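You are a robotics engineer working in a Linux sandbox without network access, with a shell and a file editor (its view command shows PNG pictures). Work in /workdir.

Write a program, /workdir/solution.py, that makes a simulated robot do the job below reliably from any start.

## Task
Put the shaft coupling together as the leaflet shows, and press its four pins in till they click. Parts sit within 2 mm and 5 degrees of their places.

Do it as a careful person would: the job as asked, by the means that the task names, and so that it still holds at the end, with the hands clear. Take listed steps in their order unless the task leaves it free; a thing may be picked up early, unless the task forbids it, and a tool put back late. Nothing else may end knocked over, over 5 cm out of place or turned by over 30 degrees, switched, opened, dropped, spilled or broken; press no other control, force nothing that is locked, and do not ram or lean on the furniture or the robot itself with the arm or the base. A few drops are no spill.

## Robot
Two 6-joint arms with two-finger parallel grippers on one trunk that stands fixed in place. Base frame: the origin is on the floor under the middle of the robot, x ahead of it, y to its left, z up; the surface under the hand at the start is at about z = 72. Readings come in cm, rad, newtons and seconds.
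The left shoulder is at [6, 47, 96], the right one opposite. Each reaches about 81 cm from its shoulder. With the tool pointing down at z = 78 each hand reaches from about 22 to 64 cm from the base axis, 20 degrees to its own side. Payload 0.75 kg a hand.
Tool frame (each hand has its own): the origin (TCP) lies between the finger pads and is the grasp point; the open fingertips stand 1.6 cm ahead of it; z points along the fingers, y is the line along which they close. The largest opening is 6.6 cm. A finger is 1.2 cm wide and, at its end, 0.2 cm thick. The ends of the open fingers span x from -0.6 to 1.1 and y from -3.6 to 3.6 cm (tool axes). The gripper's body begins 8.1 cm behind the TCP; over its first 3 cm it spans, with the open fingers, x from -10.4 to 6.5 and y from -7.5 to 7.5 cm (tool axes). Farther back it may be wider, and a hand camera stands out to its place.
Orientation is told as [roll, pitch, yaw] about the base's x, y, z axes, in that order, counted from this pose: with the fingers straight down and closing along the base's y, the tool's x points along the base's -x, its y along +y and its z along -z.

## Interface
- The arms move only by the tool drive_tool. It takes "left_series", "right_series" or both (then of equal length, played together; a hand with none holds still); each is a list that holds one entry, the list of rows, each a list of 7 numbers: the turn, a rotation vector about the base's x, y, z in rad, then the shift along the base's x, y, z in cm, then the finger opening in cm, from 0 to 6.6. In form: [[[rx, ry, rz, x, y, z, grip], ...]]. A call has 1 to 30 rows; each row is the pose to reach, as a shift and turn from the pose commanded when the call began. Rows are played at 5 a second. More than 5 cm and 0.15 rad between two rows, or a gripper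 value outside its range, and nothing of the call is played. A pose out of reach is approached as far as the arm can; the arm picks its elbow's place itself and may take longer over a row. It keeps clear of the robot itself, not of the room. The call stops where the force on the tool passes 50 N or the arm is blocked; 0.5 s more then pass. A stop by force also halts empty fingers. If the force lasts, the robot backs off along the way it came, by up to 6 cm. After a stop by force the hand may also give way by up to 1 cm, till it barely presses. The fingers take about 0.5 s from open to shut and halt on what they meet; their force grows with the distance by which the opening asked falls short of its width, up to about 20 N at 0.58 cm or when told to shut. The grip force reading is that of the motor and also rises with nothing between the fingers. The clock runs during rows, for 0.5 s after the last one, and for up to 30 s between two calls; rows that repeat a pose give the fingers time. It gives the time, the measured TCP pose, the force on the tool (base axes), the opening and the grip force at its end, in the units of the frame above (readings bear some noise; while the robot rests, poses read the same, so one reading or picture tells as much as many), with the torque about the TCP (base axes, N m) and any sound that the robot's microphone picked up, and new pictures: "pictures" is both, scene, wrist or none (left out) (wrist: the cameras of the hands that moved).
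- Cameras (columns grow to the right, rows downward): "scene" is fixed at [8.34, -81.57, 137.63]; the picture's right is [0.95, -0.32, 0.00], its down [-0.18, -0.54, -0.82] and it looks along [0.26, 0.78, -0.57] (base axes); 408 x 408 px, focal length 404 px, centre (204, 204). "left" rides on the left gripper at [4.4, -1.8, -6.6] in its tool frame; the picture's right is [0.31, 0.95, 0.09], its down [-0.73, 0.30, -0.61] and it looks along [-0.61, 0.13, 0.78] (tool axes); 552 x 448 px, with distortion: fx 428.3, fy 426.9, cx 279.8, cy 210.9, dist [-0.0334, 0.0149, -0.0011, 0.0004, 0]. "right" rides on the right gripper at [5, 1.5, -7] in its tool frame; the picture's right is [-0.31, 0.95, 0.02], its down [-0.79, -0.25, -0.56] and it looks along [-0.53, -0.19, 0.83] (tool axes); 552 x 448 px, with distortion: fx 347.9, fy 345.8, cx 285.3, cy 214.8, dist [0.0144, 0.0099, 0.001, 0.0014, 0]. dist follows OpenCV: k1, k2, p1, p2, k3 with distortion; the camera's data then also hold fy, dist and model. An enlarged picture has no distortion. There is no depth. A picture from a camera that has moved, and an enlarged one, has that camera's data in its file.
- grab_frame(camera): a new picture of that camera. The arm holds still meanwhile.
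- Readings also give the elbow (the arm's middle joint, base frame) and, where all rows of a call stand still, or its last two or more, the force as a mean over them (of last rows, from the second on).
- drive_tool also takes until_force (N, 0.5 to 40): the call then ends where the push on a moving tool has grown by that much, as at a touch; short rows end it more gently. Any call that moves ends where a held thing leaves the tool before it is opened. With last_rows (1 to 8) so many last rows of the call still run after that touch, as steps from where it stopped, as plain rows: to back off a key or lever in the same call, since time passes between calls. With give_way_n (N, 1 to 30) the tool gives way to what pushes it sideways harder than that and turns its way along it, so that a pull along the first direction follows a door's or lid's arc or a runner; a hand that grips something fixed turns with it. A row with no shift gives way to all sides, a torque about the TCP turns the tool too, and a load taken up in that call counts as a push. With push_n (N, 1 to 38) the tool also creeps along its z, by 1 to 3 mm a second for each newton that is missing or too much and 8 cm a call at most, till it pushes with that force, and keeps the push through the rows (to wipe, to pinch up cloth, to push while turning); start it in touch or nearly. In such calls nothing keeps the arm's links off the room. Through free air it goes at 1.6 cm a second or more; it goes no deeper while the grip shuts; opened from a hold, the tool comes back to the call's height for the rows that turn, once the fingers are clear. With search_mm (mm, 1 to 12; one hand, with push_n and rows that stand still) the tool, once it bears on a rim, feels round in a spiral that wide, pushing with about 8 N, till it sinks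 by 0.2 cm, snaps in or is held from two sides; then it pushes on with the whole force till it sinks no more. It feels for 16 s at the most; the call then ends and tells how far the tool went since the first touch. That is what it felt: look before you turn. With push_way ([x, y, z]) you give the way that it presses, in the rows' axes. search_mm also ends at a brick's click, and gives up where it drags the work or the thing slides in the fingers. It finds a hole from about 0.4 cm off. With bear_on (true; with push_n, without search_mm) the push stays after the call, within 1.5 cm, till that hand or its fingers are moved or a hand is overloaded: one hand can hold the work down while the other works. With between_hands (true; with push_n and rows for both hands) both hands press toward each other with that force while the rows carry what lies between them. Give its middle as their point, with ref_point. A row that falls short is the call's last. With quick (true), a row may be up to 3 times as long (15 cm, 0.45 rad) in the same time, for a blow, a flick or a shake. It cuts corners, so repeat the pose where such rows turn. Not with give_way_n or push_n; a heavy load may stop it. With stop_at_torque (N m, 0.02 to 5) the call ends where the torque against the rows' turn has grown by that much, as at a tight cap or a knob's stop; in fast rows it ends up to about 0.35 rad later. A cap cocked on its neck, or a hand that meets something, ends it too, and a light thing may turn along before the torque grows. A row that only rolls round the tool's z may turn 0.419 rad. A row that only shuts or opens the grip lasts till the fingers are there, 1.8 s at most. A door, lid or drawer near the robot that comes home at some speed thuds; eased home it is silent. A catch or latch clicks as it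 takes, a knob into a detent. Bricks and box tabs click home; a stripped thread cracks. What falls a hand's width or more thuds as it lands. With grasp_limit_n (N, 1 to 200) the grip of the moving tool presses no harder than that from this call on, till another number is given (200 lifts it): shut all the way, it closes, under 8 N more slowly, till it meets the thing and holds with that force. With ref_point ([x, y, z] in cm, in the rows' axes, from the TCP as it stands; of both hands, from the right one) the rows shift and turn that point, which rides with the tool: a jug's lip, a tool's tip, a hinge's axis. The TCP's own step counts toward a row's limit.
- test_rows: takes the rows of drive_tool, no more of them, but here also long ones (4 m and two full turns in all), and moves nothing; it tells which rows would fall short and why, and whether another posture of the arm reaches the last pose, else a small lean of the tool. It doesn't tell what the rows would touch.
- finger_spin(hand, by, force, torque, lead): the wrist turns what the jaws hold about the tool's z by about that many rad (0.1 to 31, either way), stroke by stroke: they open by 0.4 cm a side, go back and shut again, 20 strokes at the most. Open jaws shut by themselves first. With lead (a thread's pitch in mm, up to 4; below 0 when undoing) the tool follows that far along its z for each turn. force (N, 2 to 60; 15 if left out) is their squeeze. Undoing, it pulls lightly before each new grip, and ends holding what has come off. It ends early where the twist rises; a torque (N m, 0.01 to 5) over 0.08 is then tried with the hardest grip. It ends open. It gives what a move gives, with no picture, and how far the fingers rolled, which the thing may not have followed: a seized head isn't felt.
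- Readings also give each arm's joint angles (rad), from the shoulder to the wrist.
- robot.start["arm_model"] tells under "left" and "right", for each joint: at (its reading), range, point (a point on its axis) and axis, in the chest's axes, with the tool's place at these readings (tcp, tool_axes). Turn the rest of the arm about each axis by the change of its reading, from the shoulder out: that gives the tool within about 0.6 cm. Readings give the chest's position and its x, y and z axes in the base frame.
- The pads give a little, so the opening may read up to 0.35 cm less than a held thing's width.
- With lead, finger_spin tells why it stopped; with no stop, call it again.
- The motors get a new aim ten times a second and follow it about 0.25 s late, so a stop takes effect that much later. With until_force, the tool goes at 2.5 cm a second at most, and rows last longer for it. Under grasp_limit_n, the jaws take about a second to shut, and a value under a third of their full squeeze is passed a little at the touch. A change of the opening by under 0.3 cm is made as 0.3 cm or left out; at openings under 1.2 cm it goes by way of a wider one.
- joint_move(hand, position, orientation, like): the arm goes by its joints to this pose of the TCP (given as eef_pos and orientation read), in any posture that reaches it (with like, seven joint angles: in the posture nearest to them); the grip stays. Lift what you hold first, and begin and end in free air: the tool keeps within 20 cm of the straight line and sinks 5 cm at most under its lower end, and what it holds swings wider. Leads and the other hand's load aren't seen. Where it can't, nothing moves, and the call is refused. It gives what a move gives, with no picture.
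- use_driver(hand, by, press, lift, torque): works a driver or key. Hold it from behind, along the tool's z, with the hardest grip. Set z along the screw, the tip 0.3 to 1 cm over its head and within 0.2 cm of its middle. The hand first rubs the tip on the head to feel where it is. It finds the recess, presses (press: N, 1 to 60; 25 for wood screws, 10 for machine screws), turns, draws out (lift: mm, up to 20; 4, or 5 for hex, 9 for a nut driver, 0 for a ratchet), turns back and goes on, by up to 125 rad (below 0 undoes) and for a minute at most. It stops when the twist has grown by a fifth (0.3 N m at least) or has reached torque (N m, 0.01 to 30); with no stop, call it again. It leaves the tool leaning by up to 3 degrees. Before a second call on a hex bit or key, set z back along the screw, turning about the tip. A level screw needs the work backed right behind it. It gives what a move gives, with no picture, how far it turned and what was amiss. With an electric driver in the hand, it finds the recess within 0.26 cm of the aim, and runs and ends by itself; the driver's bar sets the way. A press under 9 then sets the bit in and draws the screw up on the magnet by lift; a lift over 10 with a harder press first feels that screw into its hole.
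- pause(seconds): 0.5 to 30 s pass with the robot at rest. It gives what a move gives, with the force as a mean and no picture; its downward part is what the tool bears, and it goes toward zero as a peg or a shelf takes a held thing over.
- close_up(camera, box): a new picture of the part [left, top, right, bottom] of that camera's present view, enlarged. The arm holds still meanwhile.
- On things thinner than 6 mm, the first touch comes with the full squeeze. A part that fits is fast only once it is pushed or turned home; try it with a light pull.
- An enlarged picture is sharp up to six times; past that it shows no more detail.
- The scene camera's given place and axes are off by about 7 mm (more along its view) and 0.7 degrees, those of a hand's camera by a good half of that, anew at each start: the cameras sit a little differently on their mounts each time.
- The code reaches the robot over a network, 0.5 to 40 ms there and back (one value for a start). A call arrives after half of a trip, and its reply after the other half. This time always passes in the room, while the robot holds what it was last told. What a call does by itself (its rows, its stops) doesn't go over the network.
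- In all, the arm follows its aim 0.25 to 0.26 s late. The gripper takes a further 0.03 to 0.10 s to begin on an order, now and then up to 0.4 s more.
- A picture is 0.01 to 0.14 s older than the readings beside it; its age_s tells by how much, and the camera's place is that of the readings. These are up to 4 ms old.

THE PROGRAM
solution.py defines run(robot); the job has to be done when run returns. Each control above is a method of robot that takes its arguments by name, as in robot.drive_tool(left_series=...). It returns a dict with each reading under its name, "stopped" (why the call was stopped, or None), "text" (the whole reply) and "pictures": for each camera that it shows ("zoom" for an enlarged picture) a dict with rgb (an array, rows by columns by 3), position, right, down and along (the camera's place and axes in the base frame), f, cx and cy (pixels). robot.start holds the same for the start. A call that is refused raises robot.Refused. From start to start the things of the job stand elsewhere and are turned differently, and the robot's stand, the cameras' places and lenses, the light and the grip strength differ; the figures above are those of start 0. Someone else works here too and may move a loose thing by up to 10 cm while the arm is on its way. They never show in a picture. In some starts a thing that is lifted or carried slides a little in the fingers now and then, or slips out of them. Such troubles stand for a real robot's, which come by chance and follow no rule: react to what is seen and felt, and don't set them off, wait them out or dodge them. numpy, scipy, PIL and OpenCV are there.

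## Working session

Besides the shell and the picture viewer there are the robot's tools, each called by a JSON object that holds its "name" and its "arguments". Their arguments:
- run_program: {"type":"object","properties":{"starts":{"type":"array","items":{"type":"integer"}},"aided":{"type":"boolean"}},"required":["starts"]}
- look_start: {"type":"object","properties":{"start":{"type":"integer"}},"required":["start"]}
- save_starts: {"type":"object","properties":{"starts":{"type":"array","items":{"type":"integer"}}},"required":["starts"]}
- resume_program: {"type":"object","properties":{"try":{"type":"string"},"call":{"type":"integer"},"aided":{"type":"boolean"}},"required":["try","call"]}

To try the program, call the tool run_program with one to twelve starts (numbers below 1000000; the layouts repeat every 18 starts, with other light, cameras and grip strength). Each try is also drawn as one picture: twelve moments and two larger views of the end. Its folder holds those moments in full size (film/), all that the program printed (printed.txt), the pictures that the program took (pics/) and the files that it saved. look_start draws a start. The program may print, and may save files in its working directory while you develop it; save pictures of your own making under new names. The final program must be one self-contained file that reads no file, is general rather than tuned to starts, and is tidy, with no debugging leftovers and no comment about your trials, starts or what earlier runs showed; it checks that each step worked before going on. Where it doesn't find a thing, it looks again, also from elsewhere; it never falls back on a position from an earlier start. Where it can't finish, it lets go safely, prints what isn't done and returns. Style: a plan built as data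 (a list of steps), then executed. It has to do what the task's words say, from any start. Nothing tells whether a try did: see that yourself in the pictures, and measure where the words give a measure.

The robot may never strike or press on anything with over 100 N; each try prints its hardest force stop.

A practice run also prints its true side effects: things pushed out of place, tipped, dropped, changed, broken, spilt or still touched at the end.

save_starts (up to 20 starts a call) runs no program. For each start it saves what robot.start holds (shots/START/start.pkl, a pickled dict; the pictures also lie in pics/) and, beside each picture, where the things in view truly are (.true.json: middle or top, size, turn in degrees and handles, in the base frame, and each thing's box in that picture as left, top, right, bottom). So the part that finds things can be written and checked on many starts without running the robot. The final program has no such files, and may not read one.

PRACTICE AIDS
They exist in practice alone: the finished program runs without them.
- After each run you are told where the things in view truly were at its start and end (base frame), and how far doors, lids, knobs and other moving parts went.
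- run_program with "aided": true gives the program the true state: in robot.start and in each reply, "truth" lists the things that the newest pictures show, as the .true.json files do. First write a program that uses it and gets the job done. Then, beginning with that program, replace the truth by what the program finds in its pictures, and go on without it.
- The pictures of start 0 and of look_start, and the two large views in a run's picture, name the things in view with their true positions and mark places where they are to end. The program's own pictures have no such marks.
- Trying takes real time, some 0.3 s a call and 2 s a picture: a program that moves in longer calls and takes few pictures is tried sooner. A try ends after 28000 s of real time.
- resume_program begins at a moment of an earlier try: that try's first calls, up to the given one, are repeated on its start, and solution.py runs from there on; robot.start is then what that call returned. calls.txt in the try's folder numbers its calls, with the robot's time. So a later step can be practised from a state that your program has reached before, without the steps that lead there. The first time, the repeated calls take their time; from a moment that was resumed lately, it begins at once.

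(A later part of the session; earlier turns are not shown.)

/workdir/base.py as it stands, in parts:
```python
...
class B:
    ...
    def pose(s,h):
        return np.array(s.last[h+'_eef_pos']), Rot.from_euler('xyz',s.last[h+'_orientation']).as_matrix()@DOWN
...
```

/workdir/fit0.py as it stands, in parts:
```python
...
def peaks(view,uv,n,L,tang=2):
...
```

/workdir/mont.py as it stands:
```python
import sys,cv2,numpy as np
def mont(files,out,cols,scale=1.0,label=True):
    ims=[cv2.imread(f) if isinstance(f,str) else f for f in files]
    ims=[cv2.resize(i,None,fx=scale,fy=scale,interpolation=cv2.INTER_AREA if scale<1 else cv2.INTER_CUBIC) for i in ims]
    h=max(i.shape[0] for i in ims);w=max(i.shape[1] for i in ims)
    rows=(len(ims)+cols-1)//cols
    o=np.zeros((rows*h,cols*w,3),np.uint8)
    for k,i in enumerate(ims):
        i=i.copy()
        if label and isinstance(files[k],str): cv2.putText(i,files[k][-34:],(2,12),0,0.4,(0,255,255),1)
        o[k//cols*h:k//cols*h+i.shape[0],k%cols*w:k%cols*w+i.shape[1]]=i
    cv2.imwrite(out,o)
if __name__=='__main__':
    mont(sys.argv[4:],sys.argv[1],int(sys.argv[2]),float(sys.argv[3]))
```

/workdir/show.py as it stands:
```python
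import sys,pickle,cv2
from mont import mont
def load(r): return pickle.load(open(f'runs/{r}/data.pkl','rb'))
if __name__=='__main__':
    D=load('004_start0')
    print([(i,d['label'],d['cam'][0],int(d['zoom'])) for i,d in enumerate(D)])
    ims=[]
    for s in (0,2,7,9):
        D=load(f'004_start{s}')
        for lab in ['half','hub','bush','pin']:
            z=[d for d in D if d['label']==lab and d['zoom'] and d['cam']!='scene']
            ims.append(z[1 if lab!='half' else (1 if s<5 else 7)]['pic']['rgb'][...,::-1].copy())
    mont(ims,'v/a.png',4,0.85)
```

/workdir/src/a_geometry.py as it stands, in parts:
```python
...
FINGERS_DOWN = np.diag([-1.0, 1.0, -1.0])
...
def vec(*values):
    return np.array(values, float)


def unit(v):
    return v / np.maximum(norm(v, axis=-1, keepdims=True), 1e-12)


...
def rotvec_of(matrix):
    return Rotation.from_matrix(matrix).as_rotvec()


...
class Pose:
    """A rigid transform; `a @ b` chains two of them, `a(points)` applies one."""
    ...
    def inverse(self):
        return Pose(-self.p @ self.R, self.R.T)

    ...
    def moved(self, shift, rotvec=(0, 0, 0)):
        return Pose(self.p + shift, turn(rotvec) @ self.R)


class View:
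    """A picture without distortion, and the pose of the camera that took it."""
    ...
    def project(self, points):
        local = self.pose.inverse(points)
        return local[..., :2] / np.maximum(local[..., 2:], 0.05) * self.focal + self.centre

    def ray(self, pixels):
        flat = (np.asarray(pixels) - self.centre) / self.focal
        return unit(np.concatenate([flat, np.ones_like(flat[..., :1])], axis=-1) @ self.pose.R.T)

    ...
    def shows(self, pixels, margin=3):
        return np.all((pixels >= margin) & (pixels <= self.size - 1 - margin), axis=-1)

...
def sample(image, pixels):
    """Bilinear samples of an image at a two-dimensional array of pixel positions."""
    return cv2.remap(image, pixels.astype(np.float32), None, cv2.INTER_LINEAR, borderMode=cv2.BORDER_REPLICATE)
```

View /workdir/v/a.png

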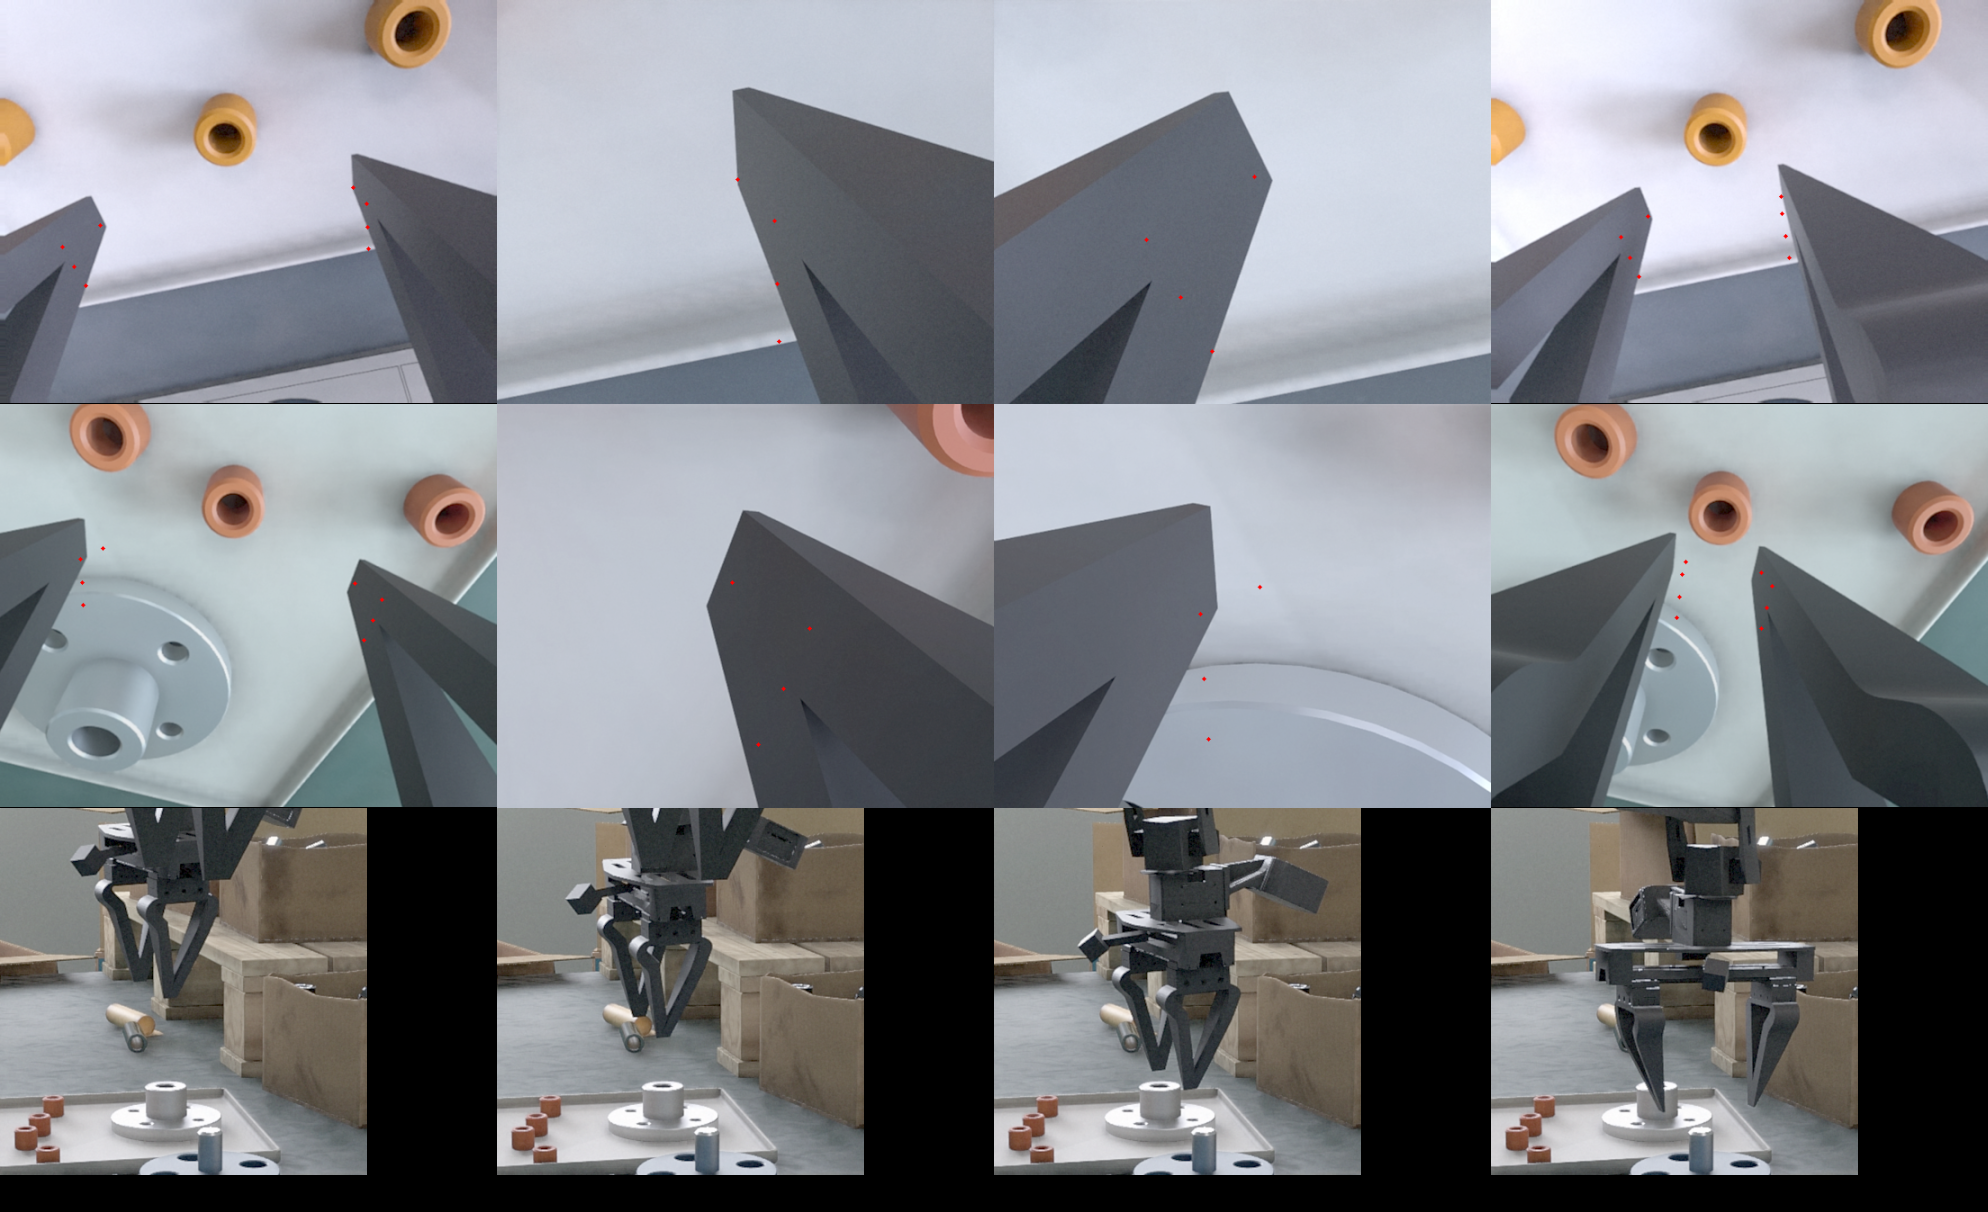

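```bash
cd /workdir; cat > t4.py <<'E'
from fit0 import *
from show import load
from mont import mont
import pickle
np.set_printoptions(precision=3,suppress=True,linewidth=200)
def tool(r,h): return Pose(np.array(r[h+'_eef_pos']),Rotation.from_euler('xyz',r[h+'_orientation']).as_matrix()@FINGERS_DOWN)
par=dict(xa=.85,xb=-.1,dy=0,za=1.6,zb=1.6,t=.13,ka=.35,kb=.35,ky=0.0,kc=.3,dyb=0)
def model(g,camy,xa,xb,dy,za,zb,t,ka,kb,ky,kc,dyb,L=2.2,inner=True):
    P=[];T=[]
    for s in(1,-1):
        m=vec(1,s,1)
        A=vec(xa,g/2+dy,za);Bb=vec(xb,g/2+dy+dyb,zb);C=A+[0,t,0]
        A2=A+L*vec(ka,ky,-1);B2=Bb+L*vec(-kb,ky,-1);C2=C+L*vec(ka,kc,-1)
        E=[(A,C,2),(C,C2,20)]
        if camy*s<g/2-.4: E+=[(B2,Bb,20),(Bb,A,10)]+([(A2,A,20)] if inner else [])
        elif camy*s>g/2+.3: E+=[(A2,A,20)]
        for a,b,n in E:
            u=(np.arange(n)+.5)/n
            P.append((a+u[:,None]*(b-a))*m);T.append(np.tile(unit(b-a)*m*s,(n,1)))
    return np.vstack(P),np.vstack(T)
cams={}
for s in range(18):
    d=pickle.load(open(f'shots/{s}/start.pkl','rb'))
    for h in('left','right'): cams[s,h]=[[(View(d['pictures'][h],tool(d,h).inverse),6.6)],None]
for s in (0,2,7,9):
    for d in load(f'004_start{s}'):
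        if d['label'].startswith('finger'):
            h=d['cam']; cams[s,h][0].append((View(d['pic'],tool(d['read'],h).inverse),d['read'][h+'_gripper_width']))
    print([x[1] for x in cams[s,'left'][0]],[x[1] for x in cams[s,'right'][0]]); print(np.array([np.r_[x[0].pose.p,rotvec_of(x[0].pose.R)] for x in cams[s,'left'][0]]).std(0))
def geo(v,p,g,par,**k):
    P,T=model(g,p.inverse(v.pose.p)[1],**par,**k); uv=v.project(p(P)); d=unit(v.project(p(P+.01*T))-uv)
    return P,uv,np.stack([d[:,1],-d[:,0]],1)
for k,c in cams.items():
    v,g=c[0][0] if len(c[0])==1 else c[0][1]
    P,uv,n=geo(v,Pose(np.zeros(3)),g,par,inner=False)
    gr=np.arange(-.8,.81,.08); D=np.stack(np.meshgrid(gr,gr,gr),-1).reshape(-1,3)
    U=v.project(P[None]+D[:,None]); a=(sample(v.tone,U+3*n)-sample(v.tone,U-3*n)).mean(2)
    sc=np.abs(np.tanh(a/.1).mean(1)); c[1]=Pose(D[sc.argmax()])
keys=list(par)
for sig in [6,5,4,4,3,3,2,2,2,1.5,1.5,1.5,1,1,1,1,1,1,1]:
    H=np.eye(len(keys))*10; G=np.zeros(len(keys)); back=[]
    for c in cams.values():
        p=c[1]; rows=[]
        for v,g in c[0]:
            P,uv,n=geo(v,p,g,par)
            Jp=np.stack([((v.project(p.moved(e[:3]*1e-4,e[3:]*1e-4)(P))-uv)*n).sum(1)/1e-4 for e in np.eye(6)],1)
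            Jd=np.stack([((geo(v,p,g,{**par,k:par[k]+1e-4})[1]-uv)*n).sum(1)/1e-4 for k in keys],1)
            pos,w=peaks(v,uv,n,16); k=w*np.exp(-pos**2/2/sig**2); r=(k*pos).sum(1)/(k.sum(1)+1e-9); W=k.max(1)*v.shows(uv)
            rows.append((Jp,Jd,r,W))
        Jp,Jd,r,W=[np.concatenate(x) for x in zip(*rows)]
        pri=np.diag(1/vec(.25,.25,.25,.005,.005,.005)**2)
        A=Jp.T*W@Jp+pri; B=Jp.T*W@Jd; a=Jp.T*W@r-pri@np.r_[p.p,rotvec_of(p.R)]
        H+=Jd.T*W@Jd-B.T@np.linalg.solve(A,B); G+=Jd.T*W@r-B.T@np.linalg.solve(A,a); back.append((A,B,a,W.mean(),np.sqrt(W@r**2/W.sum())))
    dd=np.linalg.solve(H,G)
    for k,x in zip(keys,dd): par[k]+=x
    for c,(A,B,a,*_) in zip(cams.values(),back):
        e=np.linalg.solve(A,a-B@dd); c[1]=c[1].moved(e[:3],e[3:])
print({k:round(float(x),3) for k,x in par.items()},np.sqrt(np.diag(np.linalg.inv(H))))
for (k,c),b in zip(cams.items(),back):
    v=c[0][0][0]
    print(k,c[1].p,np.degrees(rotvec_of(c[1].R)),np.array(b[3:]),'cam',v.pose.p,v.pose.axis)
E
python3 t4.py
```

```text
[6.6, 6.6, 6.6, 6.6, 3.5, 3.5, 3.5, 2.0, 2.0, 2.0] [6.6, 6.6, 6.6, 6.6, 3.5, 3.5, 3.5, 2.0, 2.0, 2.0]
[0.007 0.006 0.001 0.    0.    0.   ]
[6.6, 6.6, 6.6, 6.6, 3.5, 3.5, 3.5, 1.99, 1.99, 1.99] [6.6, 6.6, 6.6, 6.6, 3.5, 3.5, 3.5, 1.99, 1.99, 1.99]
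[0.013 0.007 0.014 0.001 0.001 0.   ]
[6.6, 6.61, 6.61, 6.61, 3.5, 3.5, 3.5, 1.99, 1.99, 1.99] [6.6, 6.61, 6.61, 6.61, 3.5, 3.5, 3.5, 1.99, 1.99, 1.99]
[0.012 0.007 0.025 0.001 0.    0.   ]
[6.6, 6.59, 6.59, 6.59, 3.51, 3.51, 3.51, 2.0, 2.0, 2.0] [6.6, 6.59, 6.59, 6.59, 3.51, 3.51, 3.51, 2.0, 2.0, 2.0]
[0.013 0.019 0.009 0.001 0.    0.   ]
{'xa': 0.721, 'xb': -0.279, 'dy': -0.001, 'za': 1.668, 'zb': 1.669, 't': 0.15, 'ka': 0.199, 'kb': 0.355, 'ky': 0.099, 'kc': 0.448, 'dyb': -0.004} [0.041 0.041 0.001 0.041 0.041 0.002 0.001 0.002 0.001 0.002 0.001]
(0, 'left') [-0.016  0.145 -0.419] [-0.053 -1.868  0.24 ] [0.367 0.706] cam [ 4.387 -1.818 -6.696] [-0.609  0.128  0.783]
(0, 'right') [ 0.079 -0.658 -0.245] [0.343 0.102 0.138] [0.547 0.468] cam [ 4.912  1.458 -6.858] [-0.531 -0.189  0.826]
(1, 'left') [-0.158 -0.395  0.181] [-0.174  0.076  0.33 ] [0.892 0.277] cam [ 5.269 -0.899 -6.942] [-0.57  0.14  0.81]
(1, 'right') [-0.008  0.152  0.369] [ 0.065  0.13  -0.223] [0.738 0.278] cam [ 4.897  1.525 -6.792] [-0.635 -0.164  0.755]
(2, 'left') [-0.552 -0.302 -0.261] [-0.388 -0.413  0.139] [0.472 0.627] cam [ 4.638 -1.659 -6.798] [-0.601  0.104  0.792]
(2, 'right') [0.108 0.029 0.092] [ 0.172 -0.072  0.076] [0.549 0.541] cam [ 5.178  2.031 -6.588] [-0.522 -0.1    0.847]
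(3, 'left') [-0.353 -0.377 -0.141] [-0.027 -0.102 -0.11 ] [0.846 0.262] cam [ 5.528 -1.178 -7.129] [-0.601  0.187  0.777]
(3, 'right') [ 0.589  0.136 -0.266] [-0.17  -0.034  0.221] [0.813 0.308] cam [ 5.011  1.25  -6.667] [-0.632 -0.192  0.751]
(4, 'left') [0.019 0.349 0.589] [ 0.2    0.068 -0.615] [0.699 0.365] cam [ 4.679 -1.758 -6.951] [-0.552  0.195  0.811]
(4, 'right') [ 0.221  0.027 -0.29 ] [ 0.345  0.052 -0.251] [0.877 0.267] cam [ 5.142  1.494 -6.959] [-0.633 -0.141  0.761]
(5, 'left') [ 0.274 -0.196 -0.33 ] [ 0.672 -0.255 -0.907] [0.555 0.465] cam [ 4.718 -0.855 -6.833] [-0.543  0.093  0.834]
(5, 'right') [-0.194  0.409  0.089] [ 0.277  0.087 -0.412] [0.94  0.194] cam [ 5.294  1.003 -7.039] [-0.585 -0.106  0.804]
(6, 'left') [0.037 0.265 0.2  ] [-0.206  0.243  0.216] [0.889 0.304] cam [ 4.818 -1.034 -7.124] [-0.626  0.187  0.757]
(6, 'right') [ 0.003 -0.089  0.577] [-0.051  0.089 -0.045] [0.824 0.254] cam [ 4.678  0.735 -6.761] [-0.578 -0.153  0.802]
(7, 'left') [ 0.203 -0.293 -0.395] [ 0.054  0.321 -0.309] [0.487 0.609] cam [ 5.052 -0.784 -7.176] [-0.546  0.107  0.831]
(7, 'right') [ 0.016 -0.076  0.058] [ 0.294 -0.021  0.112] [0.502 0.6  ] cam [ 4.978  0.869 -6.814] [-0.561 -0.185  0.807]
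(8, 'left') [-0.075  0.194 -0.278] [ 0.4    0.2   -0.883] [0.674 0.322] cam [ 5.334 -1.733 -6.946] [-0.57   0.202  0.796]
(8, 'right') [-0.008  0.035  0.143] [-0.155  0.081  0.105] [0.903 0.286] cam [ 4.884  1.928 -7.136] [-0.609 -0.209  0.765]
(9, 'left') [-0.314  0.416  0.458] [ 0.775 -0.013 -0.126] [0.533 0.588] cam [ 4.545 -1.69  -6.999] [-0.581  0.13   0.803]
(9, 'right') [-0.14  -0.06  -0.787] [-0.119  0.199 -0.657] [0.623 0.402] cam [ 5.242  1.34  -6.609] [-0.537 -0.197  0.82 ]
(10, 'left') [ 0.21  -0.034  0.003] [-0.071  0.212  0.145] [0.924 0.276] cam [ 4.698 -1.561 -6.745] [-0.571  0.159  0.805]
(10, 'right') [-0.419 -0.551  0.556] [0.057 0.199 0.096] [0.926 0.219] cam [ 5.367  1.255 -7.145] [-0.582 -0.187  0.791]
(11, 'left') [-0.682 -0.06   0.66 ] [-0.254  0.113  0.128] [0.792 0.318] cam [ 4.913 -0.983 -6.969] [-0.606  0.217  0.765]
(11, 'right') [-0.022  0.191 -0.287] [ 0.003  0.045 -0.132] [0.813 0.288] cam [ 4.705  0.589 -6.536] [-0.612 -0.232  0.756]
(12, 'left') [-0.413  0.505  1.094] [-0.068 -0.011  0.134] [0.45  0.496] cam [ 5.353 -1.163 -7.088] [-0.627  0.133  0.768]
(12, 'right') [ 0.285 -0.018  0.162] [-0.189  0.064  0.08 ] [0.882 0.242] cam [ 5.284  1.674 -6.92 ] [-0.517 -0.121  0.847]
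(13, 'left') [ 0.695 -0.462 -0.479] [ 0.054  0.152 -0.119] [0.901 0.258] cam [ 5.48  -1.118 -6.915] [-0.52   0.075  0.851]
(13, 'right') [ 0.229  0.175 -0.184] [0.122 0.068 0.148] [0.846 0.227] cam [ 5.147  2.004 -6.608] [-0.557 -0.219  0.801]
(14, 'left') [ 0.041  0.159 -0.418] [-0.357 -0.024  0.208] [0.836 0.262] cam [ 5.279 -1.609 -6.693] [-0.56   0.095  0.823]
(14, 'right') [ 0.044 -0.134 -0.244] [ 0.035 -0.078 -0.069] [0.75  0.283] cam [ 5.361  1.432 -7.13 ] [-0.547 -0.105  0.83 ]
(15, 'left') [ 0.56  -0.517 -0.82 ] [-0.337  0.007  0.454] [0.838 0.344] cam [ 4.526 -1.668 -6.678] [-0.586  0.213  0.782]
(15, 'right') [-0.244  0.165  0.513] [ 0.34  -0.071 -0.391] [0.869 0.246] cam [ 5.087  1.48  -6.79 ] [-0.57  -0.207  0.795]
(16, 'left') [-0.308 -0.034 -0.134] [-0.202  0.073  0.129] [0.876 0.288] cam [ 4.865 -0.859 -6.879] [-0.535  0.191  0.823]
(16, 'right') [ 0.42   0.118 -0.072] [ 0.032  0.145 -0.138] [0.821 0.25 ] cam [ 5.399  1.092 -6.778] [-0.614 -0.133  0.778]
(17, 'left') [ 0.454 -0.286 -0.262] [ 0.117  0.118 -0.415] [0.709 0.348] cam [ 4.891 -1.409 -6.709] [-0.523  0.201  0.828]
(17, 'right') [-0.554  0.16   0.57 ] [-0.059 -0.095 -0.07 ] [0.869 0.19 ] cam [ 5.423  1.837 -6.908] [-0.522 -0.109  0.846]
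```

```bash
cd /workdir; sed -i "s/^def geo(v,p,g,par,\*\*k):/for c in cams.values():\n    for v,g in c[0]: v.pose=c[0][0][0].pose\ndef geo(v,p,g,par,**k):/; s/^par=dict(xa=.*/par=dict(xa=.72,xb=-.28,dy=0,za=1.65,zb=1.65,t=.15,ka=.2,kb=.355,ky=0.1,kc=.448,dyb=0)/; s/np.arange(-.8,.81,.08)/np.arange(-1.2,1.21,.08)/" t4.py; python3 t4.py | grep -E "^\{|^\((0|2|7|9|12|5)," | cut -c1-260
```

```text
{'xa': 0.764, 'xb': -0.224, 'dy': -0.002, 'za': 1.57, 'zb': 1.545, 't': 0.155, 'ka': 0.196, 'kb': 0.358, 'ky': 0.101, 'kc': 0.451, 'dyb': -0.01} [0.041 0.041 0.001 0.041 0.041 0.002 0.001 0.002 0.001 0.002 0.001]
(0, 'left') [-0.077  0.148 -0.301] [-0.145 -0.265  0.343] [0.622 0.35 ] cam [ 4.387 -1.818 -6.696] [-0.609  0.128  0.783]
(0, 'right') [ 0.02  -0.661 -0.147] [ 0.183 -0.032 -0.007] [0.618 0.32 ] cam [ 4.912  1.458 -6.858] [-0.531 -0.189  0.826]
(2, 'left') [-0.279 -0.531 -0.916] [ 1.513 -1.075 -0.176] [0.212 0.763] cam [ 4.638 -1.659 -6.798] [-0.601  0.104  0.792]
(2, 'right') [0.08  0.013 0.137] [-0.084  0.046 -0.074] [0.604 0.426] cam [ 5.178  2.031 -6.588] [-0.522 -0.1    0.847]
(5, 'left') [ 0.527  0.026 -1.081] [-0.109  0.002  0.065] [0.903 0.274] cam [ 4.718 -0.855 -6.833] [-0.543  0.093  0.834]
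(5, 'right') [-0.237  0.41   0.188] [ 0.263  0.041 -0.409] [0.942 0.184] cam [ 5.294  1.003 -7.039] [-0.585 -0.106  0.804]
(7, 'left') [ 0.165 -0.309 -0.254] [-0.09   0.26  -0.129] [0.603 0.46 ] cam [ 5.052 -0.784 -7.176] [-0.546  0.107  0.831]
(7, 'right') [-0.063 -0.097  0.192] [ 0.443 -0.183  0.278] [0.603 0.377] cam [ 4.978  0.869 -6.814] [-0.561 -0.185  0.807]
(9, 'left') [-0.388  0.405  0.592] [ 0.386 -0.122 -0.337] [0.65  0.388] cam [ 4.545 -1.69  -6.999] [-0.581  0.13   0.803]
(9, 'right') [-0.173 -0.066 -0.701] [-0.156  0.157 -0.656] [0.63  0.379] cam [ 5.242  1.34  -6.609] [-0.537 -0.197  0.82 ]
(12, 'left') [ 0.222 -0.127 -0.272] [ 0.07   0.271 -0.318] [0.888 0.273] cam [ 5.353 -1.163 -7.088] [-0.627  0.133  0.768]
(12, 'right') [ 0.241 -0.016  0.262] [-0.211  0.023  0.095] [0.883 0.231] cam [ 5.284  1.674 -6.92 ] [-0.517 -0.121  0.847]
```

```bash
cd /workdir; cat > t5.py <<'E'
from fit0 import *
import pickle
from mont import mont
A=[];b=[]
for s,u in [(0,(215,407)),(2,(141,407)),(3,(47,407)),(3,(177,291)),(10,(185,278)),(7,(122,407)),(17,(123,156)),(16,(162,322)),(9,(123,388))]:
    v=View(pickle.load(open(f'shots/{s}/start.pkl','rb'))['pictures']['scene']); r=v.ray(vec(*u))[[0,2]]; n=unit(vec(-r[1],r[0])); A.append(n); b.append(n@v.pose.p[[0,2]])
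x=np.linalg.lstsq(np.array(A),b,rcond=None)[0]; print(x,np.array(A)@x-b)
ims=[]
X,Y=np.meshgrid(np.arange(80,5,-.2),np.arange(60,-60,-.2),indexing='ij')
for s in [0,2,3,4,5,6,10,13,15]:
    v=View(pickle.load(open(f'shots/{s}/start.pkl','rb'))['pictures']['scene'])
    uv=v.project(np.stack([X,Y,X*0+72.5],-1)); im=sample(v.rgb,uv)[...,::-1]*v.shows(uv,0)[...,None]; im=im.astype(np.uint8).copy()
    for y in(47,-47):
        for R in(55,60): cv2.circle(im,(int((60-y)*5),(80-6)*5),R*5,(0,255,255),1)
    cv2.line(im,(0,int((80-x[0])*5)),(600,int((80-x[0])*5)),(0,0,255),1); cv2.putText(im,str(s),(5,20),0,.7,(255,255,255),2)
    ims.append(im)
mont(ims,'v/a.png',3,1)
E
python3 t5.py
```

```text
[18.02088769 79.38970685] [-1.91022218 -1.97853025 -2.64307722 -1.27317172 -0.91275156  2.4612571
  1.59619662  6.08590487 -0.78833287]
```

View /workdir/v/a.png

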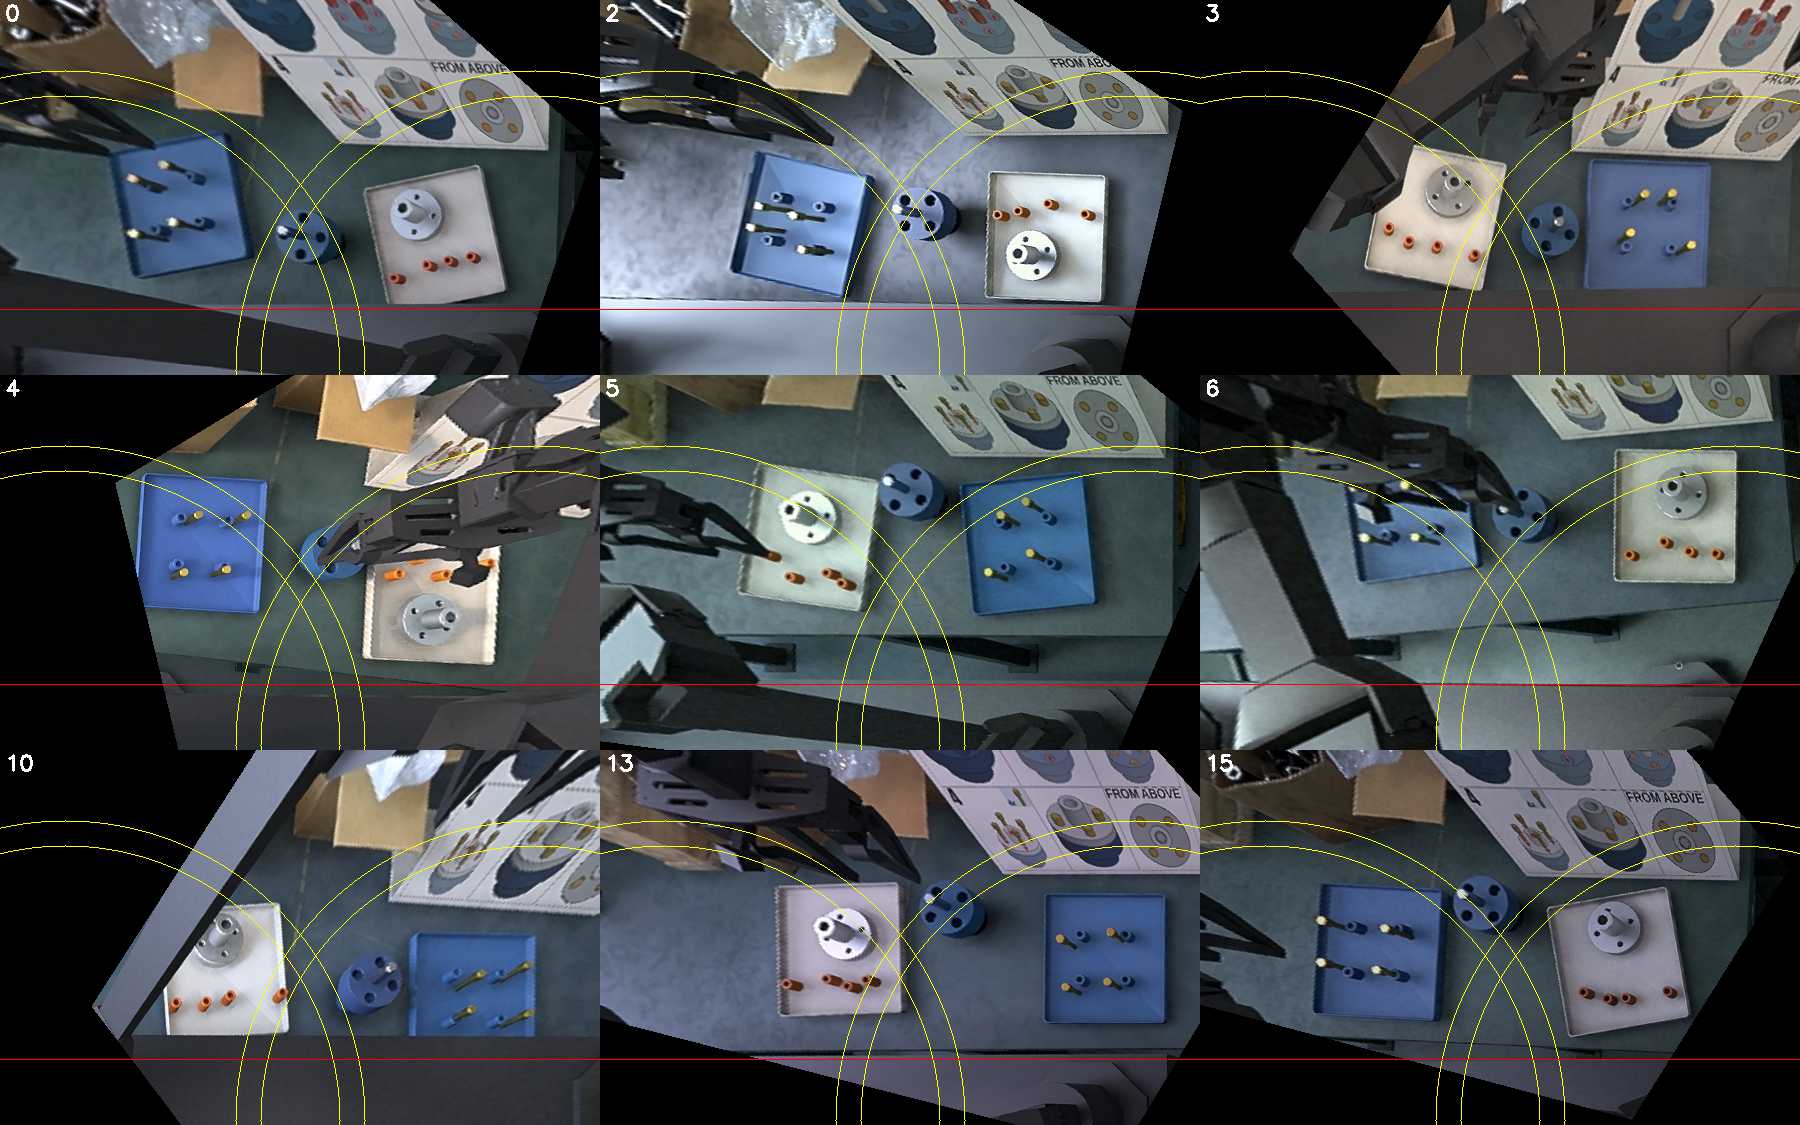

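{"name": "save_starts", "arguments": {"starts": [18,19,20,21,22,23,24,25,26,27,28,29,30,31,32,33,34,35,41,49]}}

```text
shots/18: start.pkl, pics/000_scene.true.json, pics/000_right.true.json, pics/000_left.true.json
shots/19: start.pkl, pics/000_scene.true.json, pics/000_right.true.json, pics/000_left.true.json
shots/20: start.pkl, pics/000_scene.true.json, pics/000_right.true.json, pics/000_left.true.json
shots/21: start.pkl, pics/000_scene.true.json, pics/000_right.true.json, pics/000_left.true.json
shots/22: start.pkl, pics/000_scene.true.json, pics/000_right.true.json, pics/000_left.true.json
shots/23: start.pkl, pics/000_scene.true.json, pics/000_right.true.json, pics/000_left.true.json
shots/24: start.pkl, pics/000_scene.true.json, pics/000_right.true.json, pics/000_left.true.json
shots/25: start.pkl, pics/000_scene.true.json, pics/000_right.true.json, pics/000_left.true.json
shots/26: start.pkl, pics/000_scene.true.json, pics/000_right.true.json, pics/000_left.true.json
shots/27: start.pkl, pics/000_scene.true.json, pics/000_right.true.json, pics/000_left.true.json
shots/28: start.pkl, pics/000_scene.true.json, pics/000_right.true.json, pics/000_left.true.json
shots/29: start.pkl, pics/000_scene.true.json, pics/000_right.true.json, pics/000_left.true.json
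shots/30: start.pkl, pics/000_scene.true.json, pics/000_right.true.json, pics/000_left.true.json
shots/31: start.pkl, pics/000_scene.true.json, pics/000_right.true.json, pics/000_left.true.json
shots/32: start.pkl, pics/000_scene.true.json, pics/000_right.true.json, pics/000_left.true.json
shots/33: start.pkl, pics/000_scene.true.json, pics/000_right.true.json, pics/000_left.true.json
shots/34: start.pkl, pics/000_scene.true.json, pics/000_right.true.json, pics/000_left.true.json
shots/35: start.pkl, pics/000_scene.true.json, pics/000_right.true.json, pics/000_left.true.json
shots/41: start.pkl, pics/000_scene.true.json, pics/000_right.true.json, pics/000_left.true.json
shots/49: start.pkl, pics/000_scene.true.json, pics/000_right.true.json, pics/000_left.true.json
```

```bash
cd /workdir; python3 -c "
import json,pickle
for s in list(range(18,36))+[41,49]:
    T={}
    for c in ['scene','left','right']:
        for t in json.load(open(f'shots/{s}/pics/000_{c}.true.json'))['things']:
            T[(t['name'],tuple(t['centre']))]=t
    print(s%18,[(*t['centre'],t['yaw']) for n in ['coupling half','coupling hub','coupling pin tray','coupling bush tray','shaft coupling leaflet'] for k,t in T.items() if k[0]==n],[(k[0],t['tilt']) for k,t in T.items() if t.get('tilt') and ('coupl' in k[0] or 'bush' in k[0])])
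"
```

```text
0 [(32.0, -3.0, 75.8, -50.0), (37.3, -22.1, 74.4, -140.0), (39.6, 26.3, 73.0, -80.0), (32.2, -25.7, 72.7, -78.0)] []
1 [(45.5, 3.8, 76.8, 149.0), (46.3, -18.6, 75.3, -132.0), (41.0, 28.0, 73.9, -74.0), (40.0, -19.4, 73.6, -88.0), (66.0, -21.5, 86.2, -85.0)] []
2 [(35.0, -6.2, 75.0, -180.0), (27.4, -25.7, 73.6, -25.0), (33.2, 22.8, 72.2, 78.0), (31.3, -28.3, 71.9, 89.0), (62.1, -31.5, 84.5, -89.0)] []
3 [(31.8, -9.3, 75.9, 25.0), (41.2, 9.4, 74.4, -23.0), (33.7, -30.0, 73.0, -93.0), (36.2, 12.5, 72.7, -102.0), (57.9, -36.9, 85.3, -93.0)] []
4 [(44.3, -1.0, 76.7, -72.0), (32.2, -21.7, 75.2, -162.0), (46.7, 22.3, 73.8, -93.0), (37.1, -22.8, 73.5, 88.0), (65.1, -32.7, 86.1, -98.0)] []
5 [(54.7, -7.8, 75.7, 102.0), (50.8, 14.1, 74.3, 50.0), (46.1, -28.0, 72.9, -84.0), (47.1, 14.4, 72.6, -98.0)] []
6 [(49.9, -8.1, 76.2, -56.0), (55.5, -36.9, 74.8, 38.0), (51.6, 17.0, 73.4, -81.0)] []
7 [(45.1, -5.2, 76.0, 52.0), (42.2, 20.2, 74.5, 5.0), (36.1, -31.8, 73.1, -89.0), (37.0, 20.2, 72.8, -100.0)] []
8 [(42.1, -4.8, 75.9, -20.0), (36.6, -24.9, 74.5, 24.0), (35.9, 18.6, 73.1, -83.0), (30.4, -26.5, 72.8, -93.0), (60.2, -36.6, 85.4, -97.0)] []
9 [(44.7, -3.9, 75.2, 137.0), (51.0, 23.5, 73.8, 84.0), (40.2, -29.0, 72.4, -121.0), (45.7, 23.3, 72.1, -100.0), (67.7, -35.2, 84.7, -98.0)] []
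10 [(32.6, -10.3, 75.9, 29.0), (43.4, 17.8, 74.5, -115.0), (31.8, -33.7, 73.1, -91.0), (36.9, 16.4, 72.8, -86.0), (60.5, -39.5, 85.4, -94.0)] []
11 [(35.1, -3.5, 75.5, 151.0), (39.8, -23.4, 74.1, -50.0), (28.0, 22.4, 72.7, -83.0), (35.7, -22.2, 72.4, -83.0), (62.8, -26.3, 85.0, -82.0)] []
12 [(44.2, -1.1, 75.5, 70.0), (30.3, -26.9, 74.0, 134.0), (36.2, 21.0, 72.6, 93.0), (36.4, -27.9, 72.3, 88.0), (61.0, -35.8, 84.9, -91.0)] []
13 [(47.1, -15.3, 75.9, -12.0), (43.6, 8.0, 74.5, -30.0), (38.6, -43.0, 73.1, -90.0), (40.6, 9.3, 72.8, -88.0), (65.8, -43.2, 85.3, -90.0)] []
14 [(42.5, -7.1, 75.5, 65.0), (45.8, 14.9, 74.1, -6.0), (40.4, -27.8, 72.7, -80.0), (39.4, 16.2, 72.4, -82.0), (68.0, -32.8, 85.0, -86.0)] []
15 [(48.2, -1.7, 76.5, 177.0), (44.9, -24.3, 75.1, 155.0), (40.7, 22.4, 73.7, -94.0), (38.2, -24.8, 73.4, -81.0)] []
16 [(38.0, -3.9, 76.1, -147.0), (42.5, 22.5, 74.6, 55.0), (33.9, -30.6, 73.2, -88.0), (35.5, 22.6, 72.9, -94.0), (63.6, -29.8, 85.5, -84.0)] []
17 [(42.2, -3.5, 75.8, -153.0), (34.9, 21.4, 74.4, -169.0), (33.6, -27.8, 73.0, -89.0), (31.7, 20.1, 72.7, -94.0), (65.2, -31.4, 85.3, -82.0)] []
5 [(54.7, -7.8, 75.7, 102.0), (50.8, 14.1, 74.3, 50.0), (46.1, -28.0, 72.9, -84.0), (47.1, 14.4, 72.6, -98.0), (73.3, -33.2, 85.2, -90.0)] []
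13 [(47.1, -15.3, 75.9, -12.0), (43.6, 8.0, 74.5, -30.0), (38.6, -43.0, 73.1, -90.0), (40.6, 9.3, 72.8, -88.0), (65.8, -43.2, 85.3, -90.0)] []
```

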